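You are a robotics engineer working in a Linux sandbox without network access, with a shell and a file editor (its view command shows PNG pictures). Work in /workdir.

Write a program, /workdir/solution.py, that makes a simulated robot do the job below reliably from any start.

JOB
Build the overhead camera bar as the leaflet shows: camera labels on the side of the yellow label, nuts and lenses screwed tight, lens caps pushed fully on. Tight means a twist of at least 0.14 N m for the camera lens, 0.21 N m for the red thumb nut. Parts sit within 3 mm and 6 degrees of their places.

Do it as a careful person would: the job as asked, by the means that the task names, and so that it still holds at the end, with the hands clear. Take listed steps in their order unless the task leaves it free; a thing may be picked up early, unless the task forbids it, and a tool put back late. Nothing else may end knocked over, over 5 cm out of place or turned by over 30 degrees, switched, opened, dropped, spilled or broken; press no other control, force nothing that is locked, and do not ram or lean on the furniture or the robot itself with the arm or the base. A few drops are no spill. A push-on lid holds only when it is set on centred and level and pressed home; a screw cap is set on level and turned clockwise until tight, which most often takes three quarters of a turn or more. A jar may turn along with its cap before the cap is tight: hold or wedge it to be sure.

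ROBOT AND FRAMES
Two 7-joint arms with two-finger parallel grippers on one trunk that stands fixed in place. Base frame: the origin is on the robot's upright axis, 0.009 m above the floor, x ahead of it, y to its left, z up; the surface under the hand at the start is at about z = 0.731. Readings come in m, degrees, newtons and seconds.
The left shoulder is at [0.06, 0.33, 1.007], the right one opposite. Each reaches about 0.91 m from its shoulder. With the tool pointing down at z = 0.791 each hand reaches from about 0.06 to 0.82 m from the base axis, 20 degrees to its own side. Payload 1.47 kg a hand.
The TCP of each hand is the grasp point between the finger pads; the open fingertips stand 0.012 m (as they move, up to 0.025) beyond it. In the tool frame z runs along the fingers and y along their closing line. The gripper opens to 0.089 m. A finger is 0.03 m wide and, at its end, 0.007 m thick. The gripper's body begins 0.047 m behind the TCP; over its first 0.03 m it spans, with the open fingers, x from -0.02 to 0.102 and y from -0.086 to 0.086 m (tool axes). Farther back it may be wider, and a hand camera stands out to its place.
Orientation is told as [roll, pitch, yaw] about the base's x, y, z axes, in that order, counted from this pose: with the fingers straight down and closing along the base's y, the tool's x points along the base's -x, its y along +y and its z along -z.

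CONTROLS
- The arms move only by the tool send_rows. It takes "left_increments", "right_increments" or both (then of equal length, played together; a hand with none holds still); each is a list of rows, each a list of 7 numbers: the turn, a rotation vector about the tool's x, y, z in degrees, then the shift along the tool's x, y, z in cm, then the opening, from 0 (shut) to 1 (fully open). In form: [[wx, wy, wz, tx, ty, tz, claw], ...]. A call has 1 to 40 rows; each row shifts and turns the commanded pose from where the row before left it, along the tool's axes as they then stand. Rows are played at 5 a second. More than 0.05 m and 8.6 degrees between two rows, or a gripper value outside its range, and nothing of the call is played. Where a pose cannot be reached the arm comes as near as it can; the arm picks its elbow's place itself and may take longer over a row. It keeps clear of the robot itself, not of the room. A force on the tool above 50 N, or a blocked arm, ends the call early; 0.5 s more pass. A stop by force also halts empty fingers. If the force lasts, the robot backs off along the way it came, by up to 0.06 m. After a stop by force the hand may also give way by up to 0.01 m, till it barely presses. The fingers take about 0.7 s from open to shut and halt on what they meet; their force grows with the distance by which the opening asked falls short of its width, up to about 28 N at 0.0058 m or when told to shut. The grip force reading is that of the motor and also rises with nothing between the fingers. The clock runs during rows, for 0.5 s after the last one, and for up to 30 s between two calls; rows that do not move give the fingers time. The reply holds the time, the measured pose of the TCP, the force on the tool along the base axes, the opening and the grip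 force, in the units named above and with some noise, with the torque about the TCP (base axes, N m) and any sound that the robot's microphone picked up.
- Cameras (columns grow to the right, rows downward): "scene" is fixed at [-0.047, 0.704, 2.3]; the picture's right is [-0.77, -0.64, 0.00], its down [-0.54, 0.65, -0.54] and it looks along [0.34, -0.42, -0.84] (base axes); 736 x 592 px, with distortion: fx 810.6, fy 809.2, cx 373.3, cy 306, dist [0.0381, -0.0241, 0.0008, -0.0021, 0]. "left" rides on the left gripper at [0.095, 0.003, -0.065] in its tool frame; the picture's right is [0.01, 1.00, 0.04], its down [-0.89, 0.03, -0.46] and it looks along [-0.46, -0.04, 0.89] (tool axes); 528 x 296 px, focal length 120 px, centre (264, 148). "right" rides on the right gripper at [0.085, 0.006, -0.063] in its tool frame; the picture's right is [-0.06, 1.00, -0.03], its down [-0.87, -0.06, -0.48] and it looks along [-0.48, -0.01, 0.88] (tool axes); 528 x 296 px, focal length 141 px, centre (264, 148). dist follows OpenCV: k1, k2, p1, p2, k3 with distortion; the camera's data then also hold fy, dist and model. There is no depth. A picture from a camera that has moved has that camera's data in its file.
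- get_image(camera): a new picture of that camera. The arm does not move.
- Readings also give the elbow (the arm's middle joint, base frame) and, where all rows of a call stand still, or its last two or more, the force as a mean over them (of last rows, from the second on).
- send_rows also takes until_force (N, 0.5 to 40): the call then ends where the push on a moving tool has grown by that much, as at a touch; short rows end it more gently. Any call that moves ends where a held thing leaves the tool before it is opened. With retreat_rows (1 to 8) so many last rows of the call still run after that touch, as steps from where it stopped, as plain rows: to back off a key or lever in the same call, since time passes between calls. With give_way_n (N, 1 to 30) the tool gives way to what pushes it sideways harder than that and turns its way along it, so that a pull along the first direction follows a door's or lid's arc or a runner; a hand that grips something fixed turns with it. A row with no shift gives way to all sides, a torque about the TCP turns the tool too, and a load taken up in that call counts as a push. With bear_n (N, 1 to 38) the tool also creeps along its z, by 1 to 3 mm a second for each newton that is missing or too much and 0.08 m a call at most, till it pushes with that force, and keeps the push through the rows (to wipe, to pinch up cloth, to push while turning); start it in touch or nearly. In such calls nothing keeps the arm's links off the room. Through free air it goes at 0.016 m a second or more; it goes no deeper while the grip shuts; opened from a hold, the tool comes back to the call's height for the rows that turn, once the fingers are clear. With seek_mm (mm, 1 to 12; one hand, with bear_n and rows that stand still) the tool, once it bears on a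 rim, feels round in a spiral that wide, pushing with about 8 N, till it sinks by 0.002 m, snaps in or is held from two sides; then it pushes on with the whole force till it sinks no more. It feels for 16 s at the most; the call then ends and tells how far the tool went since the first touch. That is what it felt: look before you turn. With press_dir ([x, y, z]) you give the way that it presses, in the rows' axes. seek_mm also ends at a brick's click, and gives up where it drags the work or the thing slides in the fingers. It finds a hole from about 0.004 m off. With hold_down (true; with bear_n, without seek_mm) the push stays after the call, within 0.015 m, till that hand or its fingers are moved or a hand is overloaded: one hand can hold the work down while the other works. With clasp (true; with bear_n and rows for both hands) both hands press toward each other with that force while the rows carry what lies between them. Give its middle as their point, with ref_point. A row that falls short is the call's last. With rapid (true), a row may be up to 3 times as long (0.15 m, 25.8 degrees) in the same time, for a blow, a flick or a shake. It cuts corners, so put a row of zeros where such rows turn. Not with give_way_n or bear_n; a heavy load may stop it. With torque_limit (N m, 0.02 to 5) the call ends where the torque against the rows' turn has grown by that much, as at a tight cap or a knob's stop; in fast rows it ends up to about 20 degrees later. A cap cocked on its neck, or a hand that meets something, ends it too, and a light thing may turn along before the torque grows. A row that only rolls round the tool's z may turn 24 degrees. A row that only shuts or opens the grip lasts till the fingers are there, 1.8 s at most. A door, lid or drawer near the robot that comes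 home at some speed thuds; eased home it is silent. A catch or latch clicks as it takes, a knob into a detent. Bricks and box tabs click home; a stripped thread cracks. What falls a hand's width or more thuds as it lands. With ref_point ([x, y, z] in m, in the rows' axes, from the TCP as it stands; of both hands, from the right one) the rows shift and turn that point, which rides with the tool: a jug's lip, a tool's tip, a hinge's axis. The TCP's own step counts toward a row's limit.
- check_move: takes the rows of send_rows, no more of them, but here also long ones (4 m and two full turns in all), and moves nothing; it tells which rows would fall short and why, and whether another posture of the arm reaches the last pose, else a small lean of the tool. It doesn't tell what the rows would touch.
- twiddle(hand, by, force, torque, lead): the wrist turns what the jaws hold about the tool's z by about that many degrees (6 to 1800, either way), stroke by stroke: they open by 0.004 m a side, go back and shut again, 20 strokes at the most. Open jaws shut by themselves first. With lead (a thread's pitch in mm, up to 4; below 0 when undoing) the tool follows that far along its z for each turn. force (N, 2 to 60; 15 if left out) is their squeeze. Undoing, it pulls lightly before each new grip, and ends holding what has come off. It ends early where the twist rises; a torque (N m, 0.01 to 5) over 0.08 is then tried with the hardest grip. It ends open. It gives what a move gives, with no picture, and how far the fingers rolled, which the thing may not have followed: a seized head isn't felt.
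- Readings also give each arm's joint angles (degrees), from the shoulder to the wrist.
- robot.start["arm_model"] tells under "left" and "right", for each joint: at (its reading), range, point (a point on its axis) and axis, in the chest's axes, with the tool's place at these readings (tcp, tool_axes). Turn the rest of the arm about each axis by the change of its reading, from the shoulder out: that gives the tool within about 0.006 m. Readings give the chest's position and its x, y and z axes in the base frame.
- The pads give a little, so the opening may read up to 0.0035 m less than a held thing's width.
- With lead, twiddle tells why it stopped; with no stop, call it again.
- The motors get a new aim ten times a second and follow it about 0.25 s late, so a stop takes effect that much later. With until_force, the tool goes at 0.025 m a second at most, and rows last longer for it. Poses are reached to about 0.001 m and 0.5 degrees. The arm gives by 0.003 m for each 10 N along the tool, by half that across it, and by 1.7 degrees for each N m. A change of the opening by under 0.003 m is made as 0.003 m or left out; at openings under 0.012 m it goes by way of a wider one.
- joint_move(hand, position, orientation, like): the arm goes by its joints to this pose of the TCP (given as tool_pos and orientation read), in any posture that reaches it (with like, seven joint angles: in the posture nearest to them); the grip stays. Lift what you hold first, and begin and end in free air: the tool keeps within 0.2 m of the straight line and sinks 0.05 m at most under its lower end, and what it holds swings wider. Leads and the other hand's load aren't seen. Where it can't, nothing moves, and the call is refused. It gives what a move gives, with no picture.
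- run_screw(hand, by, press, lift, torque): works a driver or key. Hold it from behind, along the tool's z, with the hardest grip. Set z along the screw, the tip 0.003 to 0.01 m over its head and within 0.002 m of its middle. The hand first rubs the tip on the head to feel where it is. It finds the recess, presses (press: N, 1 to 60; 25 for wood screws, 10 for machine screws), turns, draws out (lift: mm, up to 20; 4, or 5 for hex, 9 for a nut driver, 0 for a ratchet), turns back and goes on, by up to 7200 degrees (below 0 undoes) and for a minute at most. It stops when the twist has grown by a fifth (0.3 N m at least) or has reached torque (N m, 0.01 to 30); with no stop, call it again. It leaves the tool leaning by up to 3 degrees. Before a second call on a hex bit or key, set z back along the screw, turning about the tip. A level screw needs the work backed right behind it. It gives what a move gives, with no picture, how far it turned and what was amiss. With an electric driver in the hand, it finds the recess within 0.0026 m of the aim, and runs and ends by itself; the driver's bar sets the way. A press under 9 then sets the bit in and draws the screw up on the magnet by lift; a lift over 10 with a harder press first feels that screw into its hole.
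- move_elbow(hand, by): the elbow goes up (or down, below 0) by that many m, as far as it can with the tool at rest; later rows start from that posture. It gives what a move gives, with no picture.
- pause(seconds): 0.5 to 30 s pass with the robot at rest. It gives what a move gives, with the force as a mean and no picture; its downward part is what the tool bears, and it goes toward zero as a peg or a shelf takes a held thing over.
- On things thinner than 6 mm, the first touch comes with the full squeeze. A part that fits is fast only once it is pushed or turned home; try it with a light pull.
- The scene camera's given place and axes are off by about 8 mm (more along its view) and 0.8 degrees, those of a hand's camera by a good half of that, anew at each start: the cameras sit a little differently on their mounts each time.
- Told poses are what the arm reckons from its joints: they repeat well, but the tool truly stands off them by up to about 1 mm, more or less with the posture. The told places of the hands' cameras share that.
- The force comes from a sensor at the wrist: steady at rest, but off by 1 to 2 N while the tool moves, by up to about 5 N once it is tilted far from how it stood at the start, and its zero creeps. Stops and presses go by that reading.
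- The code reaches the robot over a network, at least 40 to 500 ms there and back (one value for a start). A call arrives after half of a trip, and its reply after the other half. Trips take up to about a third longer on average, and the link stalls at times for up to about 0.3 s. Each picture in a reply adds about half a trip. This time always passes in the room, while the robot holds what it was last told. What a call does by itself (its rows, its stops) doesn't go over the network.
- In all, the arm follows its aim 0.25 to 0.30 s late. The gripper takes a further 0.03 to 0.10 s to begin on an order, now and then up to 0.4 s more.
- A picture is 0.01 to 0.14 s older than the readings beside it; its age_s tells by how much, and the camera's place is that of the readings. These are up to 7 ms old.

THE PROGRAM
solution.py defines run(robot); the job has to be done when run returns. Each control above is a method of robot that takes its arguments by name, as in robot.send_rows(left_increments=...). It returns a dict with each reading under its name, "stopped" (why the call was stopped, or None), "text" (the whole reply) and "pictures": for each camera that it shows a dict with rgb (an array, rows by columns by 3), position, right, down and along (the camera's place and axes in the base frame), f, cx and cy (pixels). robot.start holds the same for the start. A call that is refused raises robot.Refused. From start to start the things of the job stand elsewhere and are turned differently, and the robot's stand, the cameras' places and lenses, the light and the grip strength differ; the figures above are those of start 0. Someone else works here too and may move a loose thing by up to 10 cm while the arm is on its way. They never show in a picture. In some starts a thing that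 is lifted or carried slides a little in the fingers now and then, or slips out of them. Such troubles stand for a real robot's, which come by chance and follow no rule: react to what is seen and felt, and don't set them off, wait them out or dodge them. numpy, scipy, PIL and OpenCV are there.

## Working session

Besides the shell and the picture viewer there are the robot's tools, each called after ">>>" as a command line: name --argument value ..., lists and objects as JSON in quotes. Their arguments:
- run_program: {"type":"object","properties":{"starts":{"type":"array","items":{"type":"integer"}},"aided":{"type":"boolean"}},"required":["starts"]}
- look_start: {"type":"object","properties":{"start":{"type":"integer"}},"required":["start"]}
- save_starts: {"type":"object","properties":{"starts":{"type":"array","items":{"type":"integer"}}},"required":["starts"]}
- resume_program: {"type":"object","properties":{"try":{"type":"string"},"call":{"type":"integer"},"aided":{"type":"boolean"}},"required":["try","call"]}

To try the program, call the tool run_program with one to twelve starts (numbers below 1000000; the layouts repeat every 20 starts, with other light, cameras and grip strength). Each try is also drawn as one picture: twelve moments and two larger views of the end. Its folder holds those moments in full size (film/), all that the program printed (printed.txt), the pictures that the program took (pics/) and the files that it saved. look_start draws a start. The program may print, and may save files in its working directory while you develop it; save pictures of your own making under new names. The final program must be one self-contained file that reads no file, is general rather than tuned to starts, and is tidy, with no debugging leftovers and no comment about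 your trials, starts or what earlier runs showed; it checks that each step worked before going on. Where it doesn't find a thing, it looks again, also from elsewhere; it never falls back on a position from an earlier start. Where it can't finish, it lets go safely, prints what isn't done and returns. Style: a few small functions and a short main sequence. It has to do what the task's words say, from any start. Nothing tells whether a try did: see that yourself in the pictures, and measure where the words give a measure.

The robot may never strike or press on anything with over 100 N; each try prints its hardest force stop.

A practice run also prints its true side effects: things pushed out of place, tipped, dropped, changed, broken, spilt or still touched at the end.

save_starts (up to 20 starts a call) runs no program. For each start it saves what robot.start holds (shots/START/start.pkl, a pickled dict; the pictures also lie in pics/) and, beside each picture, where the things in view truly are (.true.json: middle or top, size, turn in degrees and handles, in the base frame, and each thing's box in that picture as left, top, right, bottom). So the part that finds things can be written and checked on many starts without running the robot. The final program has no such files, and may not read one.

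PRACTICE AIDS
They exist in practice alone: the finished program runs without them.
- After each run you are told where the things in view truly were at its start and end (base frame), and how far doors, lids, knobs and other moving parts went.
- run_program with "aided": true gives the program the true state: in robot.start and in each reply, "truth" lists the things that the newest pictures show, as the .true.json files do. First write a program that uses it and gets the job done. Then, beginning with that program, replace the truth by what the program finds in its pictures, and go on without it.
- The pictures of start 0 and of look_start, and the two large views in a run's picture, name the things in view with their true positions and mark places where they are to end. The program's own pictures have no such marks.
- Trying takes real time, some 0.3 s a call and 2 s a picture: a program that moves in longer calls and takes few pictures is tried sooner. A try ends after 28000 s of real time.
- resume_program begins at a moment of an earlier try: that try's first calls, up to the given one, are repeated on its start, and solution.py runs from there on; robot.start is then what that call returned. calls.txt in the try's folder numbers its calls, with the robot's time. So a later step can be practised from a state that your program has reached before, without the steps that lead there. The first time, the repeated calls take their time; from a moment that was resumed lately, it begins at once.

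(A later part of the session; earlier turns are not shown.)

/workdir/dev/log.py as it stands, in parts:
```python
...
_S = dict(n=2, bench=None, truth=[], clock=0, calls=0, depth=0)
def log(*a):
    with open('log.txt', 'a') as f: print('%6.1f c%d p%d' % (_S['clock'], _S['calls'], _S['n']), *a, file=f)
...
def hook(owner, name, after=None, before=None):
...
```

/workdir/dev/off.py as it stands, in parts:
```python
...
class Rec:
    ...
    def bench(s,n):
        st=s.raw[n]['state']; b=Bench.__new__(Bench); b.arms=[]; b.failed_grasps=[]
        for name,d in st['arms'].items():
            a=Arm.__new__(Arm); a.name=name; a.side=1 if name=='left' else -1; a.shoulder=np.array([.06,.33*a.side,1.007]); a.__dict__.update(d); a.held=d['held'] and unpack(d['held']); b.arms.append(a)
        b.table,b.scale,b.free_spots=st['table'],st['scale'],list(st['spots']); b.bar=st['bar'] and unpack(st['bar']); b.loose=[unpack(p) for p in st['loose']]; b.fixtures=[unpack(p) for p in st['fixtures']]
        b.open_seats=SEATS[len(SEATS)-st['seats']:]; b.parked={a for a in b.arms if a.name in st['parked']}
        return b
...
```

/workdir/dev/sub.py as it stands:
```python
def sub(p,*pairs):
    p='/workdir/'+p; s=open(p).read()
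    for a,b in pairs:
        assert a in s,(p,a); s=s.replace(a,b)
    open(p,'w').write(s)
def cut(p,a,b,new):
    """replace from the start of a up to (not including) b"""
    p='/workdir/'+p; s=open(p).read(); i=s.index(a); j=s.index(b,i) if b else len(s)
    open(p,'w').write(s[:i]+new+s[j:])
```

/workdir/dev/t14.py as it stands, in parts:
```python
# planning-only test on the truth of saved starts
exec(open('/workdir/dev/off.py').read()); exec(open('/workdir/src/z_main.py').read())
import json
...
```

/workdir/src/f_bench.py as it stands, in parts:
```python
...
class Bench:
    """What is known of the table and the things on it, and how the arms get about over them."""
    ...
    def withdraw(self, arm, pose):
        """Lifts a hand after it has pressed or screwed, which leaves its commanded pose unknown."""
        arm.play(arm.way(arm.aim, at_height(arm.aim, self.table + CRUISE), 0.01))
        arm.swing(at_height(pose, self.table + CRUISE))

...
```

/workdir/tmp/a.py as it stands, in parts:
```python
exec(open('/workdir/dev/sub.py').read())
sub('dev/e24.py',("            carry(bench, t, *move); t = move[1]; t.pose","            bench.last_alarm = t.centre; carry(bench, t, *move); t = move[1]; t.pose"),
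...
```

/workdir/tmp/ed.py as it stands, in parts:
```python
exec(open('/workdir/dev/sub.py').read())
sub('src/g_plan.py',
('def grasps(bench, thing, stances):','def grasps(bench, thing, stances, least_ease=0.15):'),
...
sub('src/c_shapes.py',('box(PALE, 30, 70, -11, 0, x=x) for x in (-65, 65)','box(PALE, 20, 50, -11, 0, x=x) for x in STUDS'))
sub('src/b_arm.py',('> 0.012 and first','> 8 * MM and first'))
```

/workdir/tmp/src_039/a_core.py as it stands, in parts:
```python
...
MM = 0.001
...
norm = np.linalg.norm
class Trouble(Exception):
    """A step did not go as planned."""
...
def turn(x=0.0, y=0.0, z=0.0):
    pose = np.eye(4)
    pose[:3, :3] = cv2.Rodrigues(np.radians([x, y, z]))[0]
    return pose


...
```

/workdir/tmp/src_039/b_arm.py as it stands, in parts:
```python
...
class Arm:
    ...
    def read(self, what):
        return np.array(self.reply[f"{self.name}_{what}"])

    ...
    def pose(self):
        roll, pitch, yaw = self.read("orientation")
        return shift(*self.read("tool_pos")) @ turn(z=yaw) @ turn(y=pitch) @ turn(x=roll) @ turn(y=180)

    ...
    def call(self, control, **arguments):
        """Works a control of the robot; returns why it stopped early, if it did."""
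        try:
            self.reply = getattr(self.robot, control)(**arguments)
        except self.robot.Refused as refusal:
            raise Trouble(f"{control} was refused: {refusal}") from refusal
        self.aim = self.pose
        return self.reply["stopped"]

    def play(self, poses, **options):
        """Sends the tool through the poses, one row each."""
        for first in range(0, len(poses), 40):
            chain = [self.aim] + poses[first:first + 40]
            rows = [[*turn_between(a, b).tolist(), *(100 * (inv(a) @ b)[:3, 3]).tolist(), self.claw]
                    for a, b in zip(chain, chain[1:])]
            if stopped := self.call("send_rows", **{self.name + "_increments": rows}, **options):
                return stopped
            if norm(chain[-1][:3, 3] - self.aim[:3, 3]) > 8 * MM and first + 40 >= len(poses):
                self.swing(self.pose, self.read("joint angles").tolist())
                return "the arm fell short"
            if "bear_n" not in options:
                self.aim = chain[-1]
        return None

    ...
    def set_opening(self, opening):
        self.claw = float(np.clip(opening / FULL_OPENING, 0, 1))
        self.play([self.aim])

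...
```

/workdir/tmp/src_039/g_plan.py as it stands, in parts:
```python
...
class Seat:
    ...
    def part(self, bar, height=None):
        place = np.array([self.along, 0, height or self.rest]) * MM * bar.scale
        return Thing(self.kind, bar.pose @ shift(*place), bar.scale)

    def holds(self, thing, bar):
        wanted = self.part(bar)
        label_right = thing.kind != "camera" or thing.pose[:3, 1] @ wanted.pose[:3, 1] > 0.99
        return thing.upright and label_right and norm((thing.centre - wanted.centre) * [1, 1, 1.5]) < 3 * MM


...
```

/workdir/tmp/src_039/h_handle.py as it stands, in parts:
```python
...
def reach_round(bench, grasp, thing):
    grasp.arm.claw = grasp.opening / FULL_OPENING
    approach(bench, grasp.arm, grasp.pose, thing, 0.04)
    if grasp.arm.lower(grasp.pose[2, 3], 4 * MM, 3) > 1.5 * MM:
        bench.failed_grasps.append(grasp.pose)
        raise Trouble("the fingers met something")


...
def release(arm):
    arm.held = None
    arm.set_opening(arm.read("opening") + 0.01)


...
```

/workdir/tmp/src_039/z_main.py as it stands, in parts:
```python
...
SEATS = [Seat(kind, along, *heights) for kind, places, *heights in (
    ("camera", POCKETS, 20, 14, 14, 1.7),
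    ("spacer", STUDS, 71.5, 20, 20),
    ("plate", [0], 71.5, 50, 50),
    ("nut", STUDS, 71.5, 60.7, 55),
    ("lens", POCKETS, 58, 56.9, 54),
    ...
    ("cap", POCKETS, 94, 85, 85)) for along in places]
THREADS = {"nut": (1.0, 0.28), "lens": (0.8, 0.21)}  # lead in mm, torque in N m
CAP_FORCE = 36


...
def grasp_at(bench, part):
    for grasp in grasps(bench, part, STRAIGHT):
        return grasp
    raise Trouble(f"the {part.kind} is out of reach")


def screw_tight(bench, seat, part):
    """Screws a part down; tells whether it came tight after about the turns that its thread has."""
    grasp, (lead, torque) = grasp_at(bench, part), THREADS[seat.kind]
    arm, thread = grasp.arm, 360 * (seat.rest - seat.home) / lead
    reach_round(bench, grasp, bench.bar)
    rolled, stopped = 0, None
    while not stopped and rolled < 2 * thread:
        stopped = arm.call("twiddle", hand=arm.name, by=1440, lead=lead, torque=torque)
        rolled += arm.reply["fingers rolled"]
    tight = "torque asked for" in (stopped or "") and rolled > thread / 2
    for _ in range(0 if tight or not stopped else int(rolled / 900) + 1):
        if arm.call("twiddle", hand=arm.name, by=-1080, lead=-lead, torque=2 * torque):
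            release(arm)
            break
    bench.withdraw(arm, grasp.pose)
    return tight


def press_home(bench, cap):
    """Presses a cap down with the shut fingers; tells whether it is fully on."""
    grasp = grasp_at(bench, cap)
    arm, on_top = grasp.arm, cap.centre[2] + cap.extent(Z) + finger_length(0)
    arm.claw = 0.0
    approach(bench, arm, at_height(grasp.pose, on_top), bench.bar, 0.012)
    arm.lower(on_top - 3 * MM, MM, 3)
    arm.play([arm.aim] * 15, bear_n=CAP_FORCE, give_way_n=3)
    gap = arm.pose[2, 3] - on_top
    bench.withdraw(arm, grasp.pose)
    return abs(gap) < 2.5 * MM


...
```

```bash
cd /workdir && python3 - <<'E'
exec(open('/workdir/dev/sub.py').read())
cut('src/z_main.py','def screw_tight(','def press_home(','''def twist_borne(arm, enough):
    """Turns what is between the fingers slowly with the hardest grip; returns the greatest twist that it bore."""
    arm.play([arm.aim] * 3)
    unloaded, twists = arm.read("ft_torque")[2], [0.0]
    arm.set_opening(0)
    while len(twists) < 25 and twists[-1] < enough:
        arm.play([arm.aim @ turn(z=1.5)])
        twists.append(arm.read("ft_torque")[2] - unloaded)
    release(arm)
    return max(twists)


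def unscrew(arm, lead, torque):
    """Undoes what is between the fingers; tells whether it came off its thread."""
    for _ in range(5):
        if "come off" in arm.call("twiddle", hand=arm.name, by=-1080, lead=-lead, torque=torque):
            release(arm)
            return True
    return False


def screw_tight(bench, seat, part):
    """Screws a part down and tells whether it came tight at the end of its thread; if not, it is left undone."""
    grasp, (lead, least) = grasp_at(bench, part), THREADS[seat.kind]
    arm, wanted, twist = grasp.arm, least + SPARE_TWIST, 0.0
    gap = part.foot - seat.part(bench.bar, seat.home).foot
    reach_round(bench, grasp, bench.bar)
    for _ in range(6):
        stopped = arm.call("twiddle", hand=arm.name, by=1440, lead=lead, torque=wanted)
        gap -= arm.reply["fingers rolled"] / 360 * lead * MM
        if stopped or gap < -MM:
            twist = wanted if "torque asked for" in stopped else twist_borne(arm, wanted)
        if twist > least:
            break
    tight = twist > least and gap < 2 * MM
    stuck = not tight and not unscrew(arm, lead, 2 * wanted)
    bench.withdraw(arm, grasp.pose)
    if stuck:
        raise Trouble(f"the {seat.kind} is stuck")
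    return tight


''')
sub('src/z_main.py',('''THREADS = {"nut": (1.0, 0.28), "lens": (0.8, 0.21)}  # lead in mm, torque in N m
CAP_FORCE = 36
''','''THREADS = {"nut": (1.0, 0.21), "lens": (0.8, 0.14)}  # lead in mm, least twist in N m
SPARE_TWIST = 0.07
CAP_FORCE = 36
'''))
sub('src/b_arm.py',('return self.reply["stopped"]','return self.reply["stopped"] or ""'),('''                self.aim = chain[-1]
        return None''','''                self.aim = chain[-1]
        return ""'''))
sub('src/g_plan.py',('''        wanted = self.part(bar)
        label_right = thing.kind != "camera" or thing.pose[:3, 1] @ wanted.pose[:3, 1] > 0.99
        return thing.upright and label_right and norm((thing.centre - wanted.centre) * [1, 1, 1.5]) < 3 * MM
''','''        places = np.linspace(self.part(bar).centre, self.part(bar, self.home).centre, 5)
        label_right = thing.kind != "camera" or thing.pose[:3, 1] @ bar.pose[:3, 1] > 0.99
        return thing.upright and label_right and norm((thing.centre - places) * [1, 1, 1.5], axis=1).min() < 3 * MM
'''))
E
grep -n "def press_home" src/z_main.py; grep -n "def screw_tight" src/z_main.py; cat dev/sub.py
cat > dev/e28.py <<'E'
# ---------------- dev: exercise the tightening fallbacks
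_call, _wd, _T = Arm.call, Bench.withdraw, set()
def _c(a, control, **k):
    r = _call(a, control, **k); seat = _S['bench'].open_seats[0]
    return 'other' if 'torque asked for' in r and seat in (SEATS[6], SEATS[8]) else r
def _w(b, arm, pose):
    _wd(b, arm, pose); seat = b.open_seats[0]
    if seat in (SEATS[7], SEATS[9]) and seat not in _T: _T.add(seat); raise Trouble('forced')
Arm.call = lambda a, control, **k: _c(a, control, **k) if control == 'twiddle' else _call(a, control, **k)
Bench.withdraw = _w
del SEATS[10:]
E
cat >> dev/log.py <<'E'
hook(None, 'twist_borne', lambda r, a, e: log('  borne %.2f' % r))
E
./build.sh src/z_main.py dev/log.py dev/e28.py
```

```text
84:def press_home(bench, cap):
63:def screw_tight(bench, seat, part):
def sub(p,*pairs):
    p='/workdir/'+p; s=open(p).read()
    for a,b in pairs:
        assert a in s,(p,a); s=s.replace(a,b)
    open(p,'w').write(s)
def cut(p,a,b,new):
    """replace from the start of a up to (not including) b"""
    p='/workdir/'+p; s=open(p).read(); i=s.index(a); j=s.index(b,i) if b else len(s)
    open(p,'w').write(s[:i]+new+s[j:])
1645 solution.py
```

```bash
cd /workdir && cat src/z_main.py && cat dev/e28.py && cat build.sh && wc -l src/*.py
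```

```text
# ---------------------------------------------------------------- the job

SEATS = [Seat(kind, along, *heights) for kind, places, *heights in (
    ("camera", POCKETS, 20, 14, 14, 1.7),
    ("spacer", STUDS, 71.5, 20, 20),
    ("plate", [0], 71.5, 50, 50),
    ("nut", STUDS, 71.5, 60.7, 55),
    ("lens", POCKETS, 58, 56.9, 54),
    ("ring light", POCKETS, 94, 55, 55),
    ("cap", POCKETS, 94, 85, 85)) for along in places]
THREADS = {"nut": (1.0, 0.21), "lens": (0.8, 0.14)}  # lead in mm, least twist in N m
SPARE_TWIST = 0.07
CAP_FORCE = 36


def place(bench, seat):
    """Brings a part to its seat, by way of the table if need be, and makes sure that it sits there."""
    parts = [thing for thing in bench.loose if thing.kind == seat.kind]
    thing = min(parts, key=lambda part: norm(part.centre - seat.part(bench.bar).centre), default=None)
    for _ in range(7 if thing else 0):
        bench.inspect(thing)
        if seat.holds(thing, bench.bar):
            return thing
        seating = thing.upright and seating_move(bench, thing, seat)
        if move := seating or staging_move(bench, thing, seat):
            carry(bench, thing, *move, seating and seat)
            _, thing = move
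        elif move := dragging_move(bench, thing):
            drag(bench, thing, *move)
        else:
            break
    bench.survey()
    raise Trouble(f"no {seat.kind} can be brought to its place")


def grasp_at(bench, part):
    for grasp in grasps(bench, part, STRAIGHT):
        return grasp
    raise Trouble(f"the {part.kind} is out of reach")


def twist_borne(arm, enough):
    """Turns what is between the fingers slowly with the hardest grip; returns the greatest twist that it bore."""
    arm.play([arm.aim] * 3)
    unloaded, twists = arm.read("ft_torque")[2], [0.0]
    arm.set_opening(0)
    while len(twists) < 25 and twists[-1] < enough:
        arm.play([arm.aim @ turn(z=1.5)])
        twists.append(arm.read("ft_torque")[2] - unloaded)
    release(arm)
    return max(twists)


def unscrew(arm, lead, torque):
    """Undoes what is between the fingers; tells whether it came off its thread."""
    for _ in range(5):
        if "come off" in arm.call("twiddle", hand=arm.name, by=-1080, lead=-lead, torque=torque):
            release(arm)
            return True
    return False


def screw_tight(bench, seat, part):
    """Screws a part down and tells whether it came tight at the end of its thread; if not, it is left undone."""
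    grasp, (lead, least) = grasp_at(bench, part), THREADS[seat.kind]
    arm, wanted, twist = grasp.arm, least + SPARE_TWIST, 0.0
    gap = part.foot - seat.part(bench.bar, seat.home).foot
    reach_round(bench, grasp, bench.bar)
    for _ in range(6):
        stopped = arm.call("twiddle", hand=arm.name, by=1440, lead=lead, torque=wanted)
        gap -= arm.reply["fingers rolled"] / 360 * lead * MM
        if stopped or gap < -MM:
            twist = wanted if "torque asked for" in stopped else twist_borne(arm, wanted)
        if twist > least:
            break
    tight = twist > least and gap < 2 * MM
    stuck = not tight and not unscrew(arm, lead, 2 * wanted)
    bench.withdraw(arm, grasp.pose)
    if stuck:
        raise Trouble(f"the {seat.kind} is stuck")
    return tight


def press_home(bench, cap):
    """Presses a cap down with the shut fingers; tells whether it is fully on."""
    grasp = grasp_at(bench, cap)
    arm, on_top = grasp.arm, cap.centre[2] + cap.extent(Z) + finger_length(0)
    arm.claw = 0.0
    approach(bench, arm, at_height(grasp.pose, on_top), bench.bar, 0.012)
    arm.lower(on_top - 3 * MM, MM, 3)
    arm.play([arm.aim] * 15, bear_n=CAP_FORCE, give_way_n=3)
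    gap = arm.pose[2, 3] - on_top
    bench.withdraw(arm, grasp.pose)
    return abs(gap) < 2.5 * MM


def mount(bench, seat):
    """Puts a part in its seat and fastens it; one that won't fasten is taken off again."""
    part, fast = place(bench, seat), True
    if seat.kind in THREADS:
        fast = screw_tight(bench, seat, part)
    elif seat.kind == "cap":
        fast = press_home(bench, part)
    if not fast:
        if move := staging_move(bench, part, seat):
            carry(bench, part, *move)
        raise Trouble(f"the {seat.kind} does not come tight")
    bench.add_to_bar(seat)


def insist(bench, step, *arguments):
    """Does a step; after any trouble it looks afresh at the bar, or at the whole table, and tries again."""
    for attempt in range(8):
        try:
            return step(bench, *arguments)
        except Trouble as trouble:
            print(f"{trouble}; trying again")
        with contextlib.suppress(Trouble):
            if bench.fixtures:
                if attempt % 3 == 2:
                    bench.survey()
                bench.inspect(bench.bar)
    return step(bench, *arguments)


def run(robot):
    bench = Bench(robot, SEATS)
    try:
        insist(bench, Bench.survey)
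        insist(bench, Bench.inspect, bench.bar)
        for seat in SEATS:
            insist(bench, mount, seat)
    except Trouble as trouble:
        print(f"stopped: {trouble}")
        print("not done:", ", ".join(seat.kind for seat in bench.open_seats))
    for arm in 2 * bench.arms:
        with contextlib.suppress(Trouble):
            bench.park(arm)
# ---------------- dev: exercise the tightening fallbacks
_call, _wd, _T = Arm.call, Bench.withdraw, set()
def _c(a, control, **k):
    r = _call(a, control, **k); seat = _S['bench'].open_seats[0]
    return 'other' if 'torque asked for' in r and seat in (SEATS[6], SEATS[8]) else r
def _w(b, arm, pose):
    _wd(b, arm, pose); seat = b.open_seats[0]
    if seat in (SEATS[7], SEATS[9]) and seat not in _T: _T.add(seat); raise Trouble('forced')
Arm.call = lambda a, control, **k: _c(a, control, **k) if control == 'twiddle' else _call(a, control, **k)
Bench.withdraw = _w
del SEATS[10:]
#!/bin/bash
# build.sh [extra files...]: concatenates src into solution.py
cd /workdir
if [ $# -gt 0 ]; then cat src/[a-y]_*.py "$@" > solution.py; else cat src/*.py > solution.py; fi
python3 -m py_compile solution.py && wc -l solution.py
   94 src/a_core.py
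  147 src/b_arm.py
  242 src/c_shapes.py
  202 src/d_view.py
  214 src/e_find.py
  222 src/f_bench.py
  166 src/g_plan.py
  138 src/h_handle.py
  138 src/z_main.py
 1563 total
```

```bash
cd /workdir; cat dev/log.py; ls; ls -d tries/* 2>/dev/null | tail -5
```

```text
# ---------------- dev logging
import pickle, time, traceback
np.set_printoptions(precision=1, suppress=True, linewidth=250)
_N = {'camera bar':'bar','clamp plate':'plate','blue camera':'camera','ring light':'ring light','orange lens cap':'cap','bar spacer':'spacer','camera lens':'lens','red thumb nut':'nut'}
_S = dict(n=2, bench=None, truth=[], clock=0, calls=0, depth=0)
def log(*a):
    with open('log.txt', 'a') as f: print('%6.1f c%d p%d' % (_S['clock'], _S['calls'], _S['n']), *a, file=f)
def vs_truth(t):
    ts = [u for u in _S['truth'] if _N.get(u['name']) == t.kind]
    if not ts: return ''
    u = min(ts, key=lambda u: norm(u['centre'] - t.centre))
    c = t.centre if t.kind != 'bar' else t.pose[:3, 3] + u['size'][2] / 2 * Z
    return 'err %s yaw %.0f tilt %s' % ((c - u['centre']) * 1000, wrap(heading(t.pose[:, 0]) - u['yaw']) if t.kind in SQUARE else 0, u['tilt'])
def desc(t): return '%s %s up%.0f h%.0f sc%.2f' % (t.kind, t.centre * 1000, t.pose[2, 2], heading(t.pose[:, 2 if t.lying else 0]), t.score)
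def pack(t): return (t.kind, t.pose.copy(), t.scale, [(s.centre, s.half, s.corner, s.colour) for s in t.shape.solids] if t.kind == 'bar' else None)
def state(b):
    return dict(table=b.table, scale=b.scale, bar=b.bar and pack(b.bar), loose=[pack(t) for t in b.loose], fixtures=[pack(t) for t in b.fixtures], spots=np.array(b.free_spots), seats=len(b.open_seats), parked=[a.name for a in b.parked], calls=_S['calls'],
                arms={a.name: dict(mount=a.mount, mount_error=a.mount_error, calibrated=a.calibrated, white=a.white, claw=a.claw, aim=a.aim, held=a.held and pack(a.held)) for a in b.arms})
class Spy:
    def __init__(s, robot): s.robot = robot; s.start = robot.start; s.Refused = robot.Refused
    def __getattr__(s, name):
        def f(**k):
            _S['calls'] += 1
            r = getattr(s.robot, name)(**k); _S['clock'] = r.get('clock', _S['clock'])
            if name == 'get_image':
                _S['n'] += 1; _S['truth'] = r.get('truth') or []
                if b := _S['bench']:
                    a = [a for a in b.arms if a.name == k['camera']][0]; p = dict(r['pictures'][a.name]); del p['rgb']
                    with open('views.pkl', 'ab') as o: pickle.dump(dict(p, n=_S['n'], cam=a.name, opening=a.read('opening'), truth=_S['truth'], state=state(b)), o)
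            else:
                h = k.get('hand') or ('left' if 'left_increments' in k else 'right')
                if r.get('sound') or name == 'twiddle' or 'bear_n' in k or (r['stopped'] and 'as much as was asked' not in r['stopped']):
                    log('  !', name, r['stopped'], r.get('sound', ''), r.get('fingers rolled', ''), np.array(r[h + '_tool_pos']) * 1000, r[h + '_force'], r[h + '_opening'])
            return r
        return f
def hook(owner, name, after=None, before=None):
    inner = getattr(owner, name) if owner else globals()[name]
    def f(*a, **k):
        if before: before(*a, **k)
        try: r = inner(*a, **k)
        except Trouble as e:
            if not hasattr(e, 'told'): e.told = 1; log('TROUBLE in', name, e)
            raise
        if after: after(r, *a, **k)
        return r
    f.__name__ = name
    setattr(owner, name, f) if owner else globals().__setitem__(name, f)
hook(Bench, '__init__', lambda r, b, *a: _S.update(bench=b))
hook(Bench, 'survey', lambda r, b, *a: log('survey table %.1f scale %.4f' % (b.table * 1000, b.scale), len(b.loose), *['\n      ' + desc(t) for t in b.things[:-2]]))
hook(Bench, 'touch_table', lambda r, b: log('touched %.1f' % (b.table * 1000)), lambda b: log('seen %.1f' % (b.table * 1000)))
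hook(Bench, 'inspect', lambda r, b, t, *a, **k: log('inspect', desc(t), vs_truth(t)))
hook(Bench, 'go_over')
hook(Arm, 'swing', lambda r, a, g, p=None: p and _S.get('sync') is not None and log('  sync', _S['sync'], (a.pose - g)[:3, 3] * 1000), lambda a, g, p=None: _S.update(sync=(a.pose - g)[:3, 3] * 1000 if g is a.aim else None) or p and g is not a.aim and log('  SHORT at', a.pose[:3, 3] * 1000, a.read('joint angles'), a.reply['text'][:150].replace(chr(10), ' ')))
hook(Arm, 'move', lambda r, a, *k: norm((a.pose - a.aim)[:3, 3]) > .003 and log('  LAG', (a.pose - a.aim)[:3, 3] * 1000, a.read('joint angles')))
hook(Bench, 'add_to_bar', lambda r, b, s: (log('DONE', s.kind, s.along), pickle.dump(state(b), open('state%d.pkl' % _S['calls'], 'wb'))))
hook(None, 'approach')
hook(None, 'drag', None, lambda b, t, a, p, st: log('DRAG', t.kind, a.name, st * 1000, 'lean %.0f' % np.degrees(np.arcsin(p[2, 0]))))
hook(None, 'pick', lambda r, b, t, g: log(' picked', g.arm.name, 'lean %.0f' % np.degrees(np.arcsin(g.pose[2, 0])), g.tip_by, 'w %.1f/%.1f' % (g.arm.read('opening') * 1000, g.width * 1000), g.arm.read('force'), 'J', g.arm.read('joint angles')))
hook(None, 'look_in_hand', lambda r, a, *t: log('  hold', r[1].centre * 1000, 'sc%.2f' % r[1].score, vs_truth(r[1].moved(r[0].tool @ r[1].pose))))
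hook(None, 'insert', lambda r, a, e, z, p: log('  in %.1f' % (1000 * (a.pose[2, 3] - z)), a.read('force')), lambda a, e, z, p: (_S.update(depth=z), log('  bar', desc(_S['bench'].bar), vs_truth(_S['bench'].bar), 'lag', (a.pose - a.aim)[:3, 3] * 1000, a.read('force'))))
hook(Arm, 'wiggle', lambda r, a, *k: log('  wiggled at %.1f' % (1000 * (a.pose[2, 3] - _S['depth'])), a.read('force')))
for _f in ('mount', 'place', 'screw_tight', 'press_home', 'put_in_seat', 'set_down'): hook(None, _f)
_run = run
def run(robot):
    t0 = time.time()
    try: _run(Spy(robot))
    except Exception: log(traceback.format_exc()); print(traceback.format_exc()[-200:])
    print('end clock', _S['clock'], 'real', round(time.time() - t0), 'cpu', round(time.process_time()))
hook(None, 'twist_borne', lambda r, a, e: log('  borne %.2f' % r))
__pycache__
build.sh
dev
pics
runs
shots
solution.py
src
start0
tmp
```

```bash
cd /workdir && ./build.sh src/z_main.py dev/log.py dev/e28.py
```

```text
1645 solution.py
```

>>> run_program --starts '[300,305]' --aided true

```text
start 300: the program ran to its end; ended at 2592 s after 732 calls; force stops 0; side effects: none; picture: runs/044_start300/film.png
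truly, at the start (base frame, m): camera bar middle [0.483, -0.139, 0.767], turned -47.0 degrees; clamp plate middle [0.718, -0.028, 0.745], turned 123.0 degrees; blue camera middle [0.493, 0.353, 0.753], turned 156.0 degrees; ring light middle [0.641, -0.576, 0.738], turned 108.0 degrees; orange lens cap middle [0.747, -0.241, 0.737], turned 141.0 degrees; blue camera middle [0.708, 0.361, 0.753], turned 6.0 degrees; ring light middle [0.884, -0.375, 0.738], turned 58.0 degrees; orange lens cap middle [0.504, -0.359, 0.737], turned 88.0 degrees; blue camera middle [0.633, 0.177, 0.753], turned -108.0 degrees; ring light middle [0.61, -0.454, 0.738], turned 115.0 degrees; orange lens cap middle [0.685, -0.362, 0.737], turned -21.0 degrees; bar spacer middle [0.549, 0.187, 0.746], turned -91.0 degrees; bar spacer middle [0.524, 0.035, 0.746], turned 35.0 degrees; camera lens middle [0.601, 0.315, 0.747], turned 166.0 degrees; camera lens middle [0.76, 0.23, 0.747], turned -99.0 degrees; camera lens middle [0.595, 0.257, 0.747], turned 130.0 degrees
truly, at the end (base frame, m): camera bar middle [0.482, -0.132, 0.767], turned -47.0 degrees; clamp plate middle [0.482, -0.133, 0.784], turned 132.0 degrees; blue camera middle [0.482, -0.132, 0.767], turned -46.0 degrees; ring light middle [0.641, -0.576, 0.738], turned 108.0 degrees; orange lens cap middle [0.747, -0.241, 0.737], turned 141.0 degrees; blue camera middle [0.566, -0.225, 0.767], turned -47.0 degrees; ring light middle [0.884, -0.375, 0.738], turned 58.0 degrees; orange lens cap middle [0.504, -0.359, 0.737], turned 88.0 degrees; blue camera middle [0.397, -0.04, 0.767], turned -49.0 degrees; ring light middle [0.61, -0.454, 0.738], turned 115.0 degrees; orange lens cap middle [0.685, -0.362, 0.737], turned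 -21.0 degrees; bar spacer middle [0.524, -0.179, 0.766], turned -121.0 degrees; bar spacer middle [0.44, -0.087, 0.766], turned 15.0 degrees; camera lens middle [0.601, 0.315, 0.747], turned 166.0 degrees; camera lens middle [0.482, -0.132, 0.805], turned -36.0 degrees; camera lens middle [0.397, -0.04, 0.805], turned -22.0 degrees
the camera has moved; trying again
forced; trying again
forced; trying again
the lens is stuck; trying again
end clock 2592.3 real 2944 cpu 130

start 305: the program ran to its end; ended at 2470 s after 705 calls; force stops 0; side effects: none; picture: runs/044_start305/film.png
truly, at the start (base frame, m): camera bar middle [0.487, 0.059, 0.769], turned 127.0 degrees; clamp plate middle [0.669, 0.054, 0.75], turned 83.0 degrees; blue camera middle [0.89, 0.223, 0.756], turned -154.0 degrees; ring light middle [0.76, -0.163, 0.742], turned -1.0 degrees; orange lens cap middle [0.668, -0.503, 0.741], turned -171.0 degrees; blue camera middle [0.704, 0.294, 0.756], turned 60.0 degrees; ring light middle [0.712, -0.353, 0.742], turned -65.0 degrees; orange lens cap middle [0.648, -0.175, 0.741], turned -165.0 degrees; blue camera middle [0.445, 0.272, 0.756], turned -27.0 degrees; ring light middle [0.587, -0.423, 0.742], turned -68.0 degrees; orange lens cap middle [0.508, -0.163, 0.741], turned 68.0 degrees; bar spacer middle [0.619, 0.326, 0.749], turned 170.0 degrees; bar spacer middle [0.61, 0.376, 0.749], turned 119.0 degrees; camera lens middle [0.64, 0.481, 0.75], turned -17.0 degrees; camera lens middle [0.754, 0.042, 0.75], turned 150.0 degrees; camera lens middle [0.722, 0.392, 0.75], turned -67.0 degrees
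truly, at the end (base frame, m): camera bar middle [0.486, 0.058, 0.769], turned 127.0 degrees; clamp plate middle [0.486, 0.058, 0.784], turned 127.0 degrees; blue camera middle [0.415, 0.152, 0.769], turned 128.0 degrees; ring light middle [0.76, -0.163, 0.742], turned -1.0 degrees; orange lens cap middle [0.668, -0.503, 0.741], turned -171.0 degrees; blue camera middle [0.486, 0.058, 0.769], turned 128.0 degrees; ring light middle [0.712, -0.353, 0.742], turned -65.0 degrees; orange lens cap middle [0.648, -0.175, 0.741], turned -165.0 degrees; blue camera middle [0.557, -0.036, 0.769], turned 126.0 degrees; ring light middle [0.587, -0.423, 0.742], turned -68.0 degrees; orange lens cap middle [0.508, -0.163, 0.741], turned 68.0 degrees; bar spacer middle [0.521, 0.011, 0.768], turned 169.0 degrees; bar spacer middle [0.451, 0.105, 0.768], turned 76.0 degrees; camera lens middle [0.486, 0.058, 0.805], turned 8.0 degrees; camera lens middle [0.754, 0.042, 0.75], turned 150.0 degrees; camera lens middle [0.557, -0.036, 0.805], turned -170.0 degrees
the camera has moved; trying again
the camera has moved; trying again
forced; trying again
the nut is stuck; trying again
forced; trying again
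the lens is stuck; trying again
end clock 2469.8 real 2997 cpu 124
```

```bash
cd /workdir; for s in 300 305; do echo == $s; grep -E "twiddle|borne|TROUBLE|DONE" runs/044_start$s/log.txt | cut -c1-260; done
```

```text
== 300
 279.6 c136 p57 DONE camera -125
 355.4 c171 p67 DONE camera 0
 435.8 c205 p75 TROUBLE in approach the camera has moved
 525.2 c248 p91 DONE camera 125
 585.5 c278 p101 DONE spacer -62.5
 667.8 c315 p111 DONE spacer 62.5
 760.7 c354 p122 DONE plate 0
 922.1 c396 p133   ! twiddle None  1090.0 [439.5 -93.2 820.4] [0.0, 0.0, 0.3] 0.0405
 982.6 c397 p133   ! twiddle None  900.0 [439.4 -92.9 818.9] [-0.1, -0.3, 0.2] 0.0396
1051.9 c398 p133   ! twiddle None  900.0 [439.7 -92.7 818.7] [0.2, -0.2, 0.1] 0.0399
1082.0 c426 p133   borne 0.16
1147.1 c427 p133   ! twiddle the twist at the wrist rose to the torque asked for  438.0 [439.9 -86.4 819.7] [0.2, -0.2, -0.1] 0.0408
1175.4 c454 p133   borne 0.25
1181.9 c456 p133 DONE nut -62.5
1336.1 c499 p144   ! twiddle None  1070.0 [ 525.3 -178.6  819.9] [0.3, -0.3, 0.0] 0.0396
1396.6 c500 p144   ! twiddle None  900.0 [ 524.8 -178.6  816.4] [0.2, -0.1, 0.0] 0.0396
1430.4 c501 p144   ! twiddle the twist at the wrist rose to the torque asked for  231.0 [ 524.8 -178.6  816.4] [0.6, -0.3, -0.1] 0.0396
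1434.3 c503 p144 TROUBLE in screw_tight forced
1510.8 c523 p151   ! twiddle the twist at the wrist rose to the torque asked for  196.0 [ 524.4 -179.1  816.2] [-0.9, 0.9, -0.4] 0.0405
1515.4 c525 p151 DONE nut 62.5
1716.2 c586 p166   ! twiddle None  1100.0 [397.4 -40.6 828.5] [0.6, -0.5, 0.2] 0.048
1762.3 c587 p166   ! twiddle the twist at the wrist rose to the torque asked for  386.0 [397.4 -40.7 828.2] [0.3, -0.4, 0.0] 0.048
1768.6 c592 p166   borne 0.22
1772.7 c594 p166 DONE lens -125
2015.2 c671 p185   ! twiddle None  1080.0 [ 482.4 -133.3  828.4] [1.0, -0.2, 0.2] 0.0477
2061.4 c672 p185   ! twiddle the twist at the wrist rose to the torque asked for  412.0 [ 482.4 -132.8  828.1] [0.5, -0.1, 0.4] 0.048
2065.4 c674 p185 TROUBLE in screw_tight forced
2137.8 c697 p192   ! twiddle the twist at the wrist rose to the torque asked for  1.0 [ 482.6 -133.2  830.6] [0.9, 0.0, 0.3] 0.048
2205.3 c698 p192   ! twiddle None  -900.0 [ 482.  -132.1  832.5] [1.0, 0.0, 0.3] 0.0477
2289.1 c699 p192   ! twiddle the twist at the wrist rose to the torque asked for  -835.0 [ 481.6 -132.4  835.4] [1.1, -0.2, 0.0] 0.048
2303.8 c700 p192   ! twiddle the twist at the wrist rose to the torque asked for  -28.0 [ 481.9 -132.8  835.6] [1.0, 0.0, 0.4] 0.048
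2326.7 c701 p192   ! twiddle the twist at the wrist rose to the torque asked for  -30.0 [ 482.1 -132.6  835.8] [0.8, 0.2, 0.1] 0.048
2404.3 c702 p192   ! twiddle None  -654.0 [ 482.6 -131.7  837.8] [1.1, 0.1, 0.2] 0.0477
2410.2 c704 p192 TROUBLE in screw_tight the lens is stuck
2536.5 c727 p199   ! twiddle None  1080.0 [ 482.1 -132.2  828.2] [1.0, -0.3, 0.2] 0.0477
2582.4 c728 p199   ! twiddle the twist at the wrist rose to the torque asked for  437.0 [ 481.9 -132.   828.4] [0.8, -0.2, 0.1] 0.048
2586.6 c730 p199 DONE lens 0
== 305
 244.6 c136 p57 DONE camera -125
 302.2 c169 p67 DONE camera 0
 369.8 c199 p75 TROUBLE in approach the camera has moved
 395.7 c215 p82 TROUBLE in approach the camera has moved
 473.1 c258 p95 DONE camera 125
 553.1 c300 p105 DONE spacer -62.5
 622.9 c338 p115 DONE spacer 62.5
 691.5 c374 p126 DONE plate 0
 846.0 c419 p137   ! twiddle None  1090.0 [521.4  12.4 819.8] [-0.3, -0.2, -0.3] 0.038
 905.4 c420 p137   ! twiddle None  900.0 [521.4  12.  818.2] [-0.3, -0.2, -0.3] 0.0376
 938.2 c421 p137   ! twiddle the twist at the wrist rose to the torque asked for  109.0 [521.3  12.3 818.3] [-0.3, -0.2, -0.2] 0.038
 942.1 c425 p137   borne 0.31
 946.8 c427 p137 DONE nut -62.5
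1124.7 c485 p152   ! twiddle None  1100.0 [450.7 104.3 820.3] [-0.1, 0.3, -0.5] 0.038
1184.2 c486 p152   ! twiddle None  900.0 [450.2 104.5 817.7] [-0.1, 0.2, -0.4] 0.0376
1207.4 c487 p152   ! twiddle the twist at the wrist rose to the torque asked for  109.0 [450.5 104.3 817.8] [0.0, 0.3, -0.3] 0.038
1212.2 c489 p152 TROUBLE in screw_tight forced
1269.0 c506 p159   ! twiddle the twist at the wrist rose to the torque asked for  210.0 [449.6 104.6 823.1] [-0.1, 0.4, 0.1] 0.0368
1334.3 c507 p159   ! twiddle None  -950.0 [450.4 103.8 826.5] [-0.1, 0.3, -0.3] 0.0376
1406.3 c508 p159   ! twiddle None  -890.0 [451.2 104.4 829.9] [-0.4, 0.2, -0.4] 0.0376
1420.8 c509 p159   ! twiddle the grip shut on nothing  0.0 [453.6 104.9 832. ] [-0.2, -0.2, 0.1] 0.0
1422.9 c510 p159   ! twiddle the jaws are shut, and hold nothing  0.0 [453.6 104.9 832. ] [-0.3, 0.0, 0.0] 0.0
1425.0 c511 p159   ! twiddle the jaws are shut, and hold nothing  0.0 [453.6 104.9 832. ] [-0.3, 0.1, 0.1] 0.0
1428.5 c513 p159 TROUBLE in screw_tight the nut is stuck
1518.3 c530 p166   ! twiddle None  1080.0 [450.3 104.5 819.7] [-0.1, 0.3, -0.4] 0.0376
1591.5 c531 p166   ! twiddle the twist at the wrist rose to the torque asked for  747.0 [451.  104.5 817.7] [-0.3, 0.3, -0.8] 0.038
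1595.3 c533 p166 DONE nut 62.5
1777.5 c591 p181   ! twiddle None  1090.0 [557.3 -36.4 828.9] [-0.1, 0.1, -0.4] 0.0448
1831.5 c592 p181   ! twiddle the twist at the wrist rose to the torque asked for  543.0 [557.2 -36.3 827.1] [-0.1, 0.2, -0.5] 0.0448
1837.5 c598 p181   borne 0.23
1841.2 c600 p181 DONE lens -125
2015.3 c656 p196   ! twiddle None  1060.0 [485.5  58.3 830. ] [-0.1, 0.1, -0.6] 0.0444
2061.6 c657 p196   ! twiddle the twist at the wrist rose to the torque asked for  530.0 [486.5  58.2 829. ] [-0.1, 0.1, -0.5] 0.0448
2067.2 c659 p196 TROUBLE in screw_tight forced
2112.7 c676 p203   ! twiddle the twist at the wrist rose to the torque asked for  1.0 [486.7  57.8 831.8] [-0.4, 0.0, -0.6] 0.0448
2178.3 c677 p203   ! twiddle None  -890.0 [486.4  58.3 834.5] [-0.1, 0.2, -0.6] 0.0448
2254.1 c678 p203   ! twiddle None  -900.0 [486.3  58.4 837.4] [-0.3, 0.1, -0.6] 0.0448
2276.5 c679 p203   ! twiddle the twist at the wrist rose to the torque asked for  -31.0 [486.4  58.4 837.7] [-0.2, 0.3, -0.6] 0.0448
2290.8 c680 p203   ! twiddle the twist at the wrist rose to the torque asked for  -30.0 [486.5  58.8 837.6] [-0.4, 0.0, -0.7] 0.0448
2305.1 c681 p203   ! twiddle the twist at the wrist rose to the torque asked for  -30.0 [486.3  58.7 837.6] [-0.2, 0.1, -0.6] 0.0448
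2310.2 c683 p203 TROUBLE in screw_tight the lens is stuck
2407.8 c700 p210   ! twiddle None  1100.0 [486.1  58.1 829. ] [0.0, 0.2, -0.7] 0.0444
2461.7 c701 p210   ! twiddle the twist at the wrist rose to the torque asked for  533.0 [486.1  58.5 828.5] [0.1, 0.2, -0.7] 0.0448
2465.3 c703 p210 DONE lens 0
```

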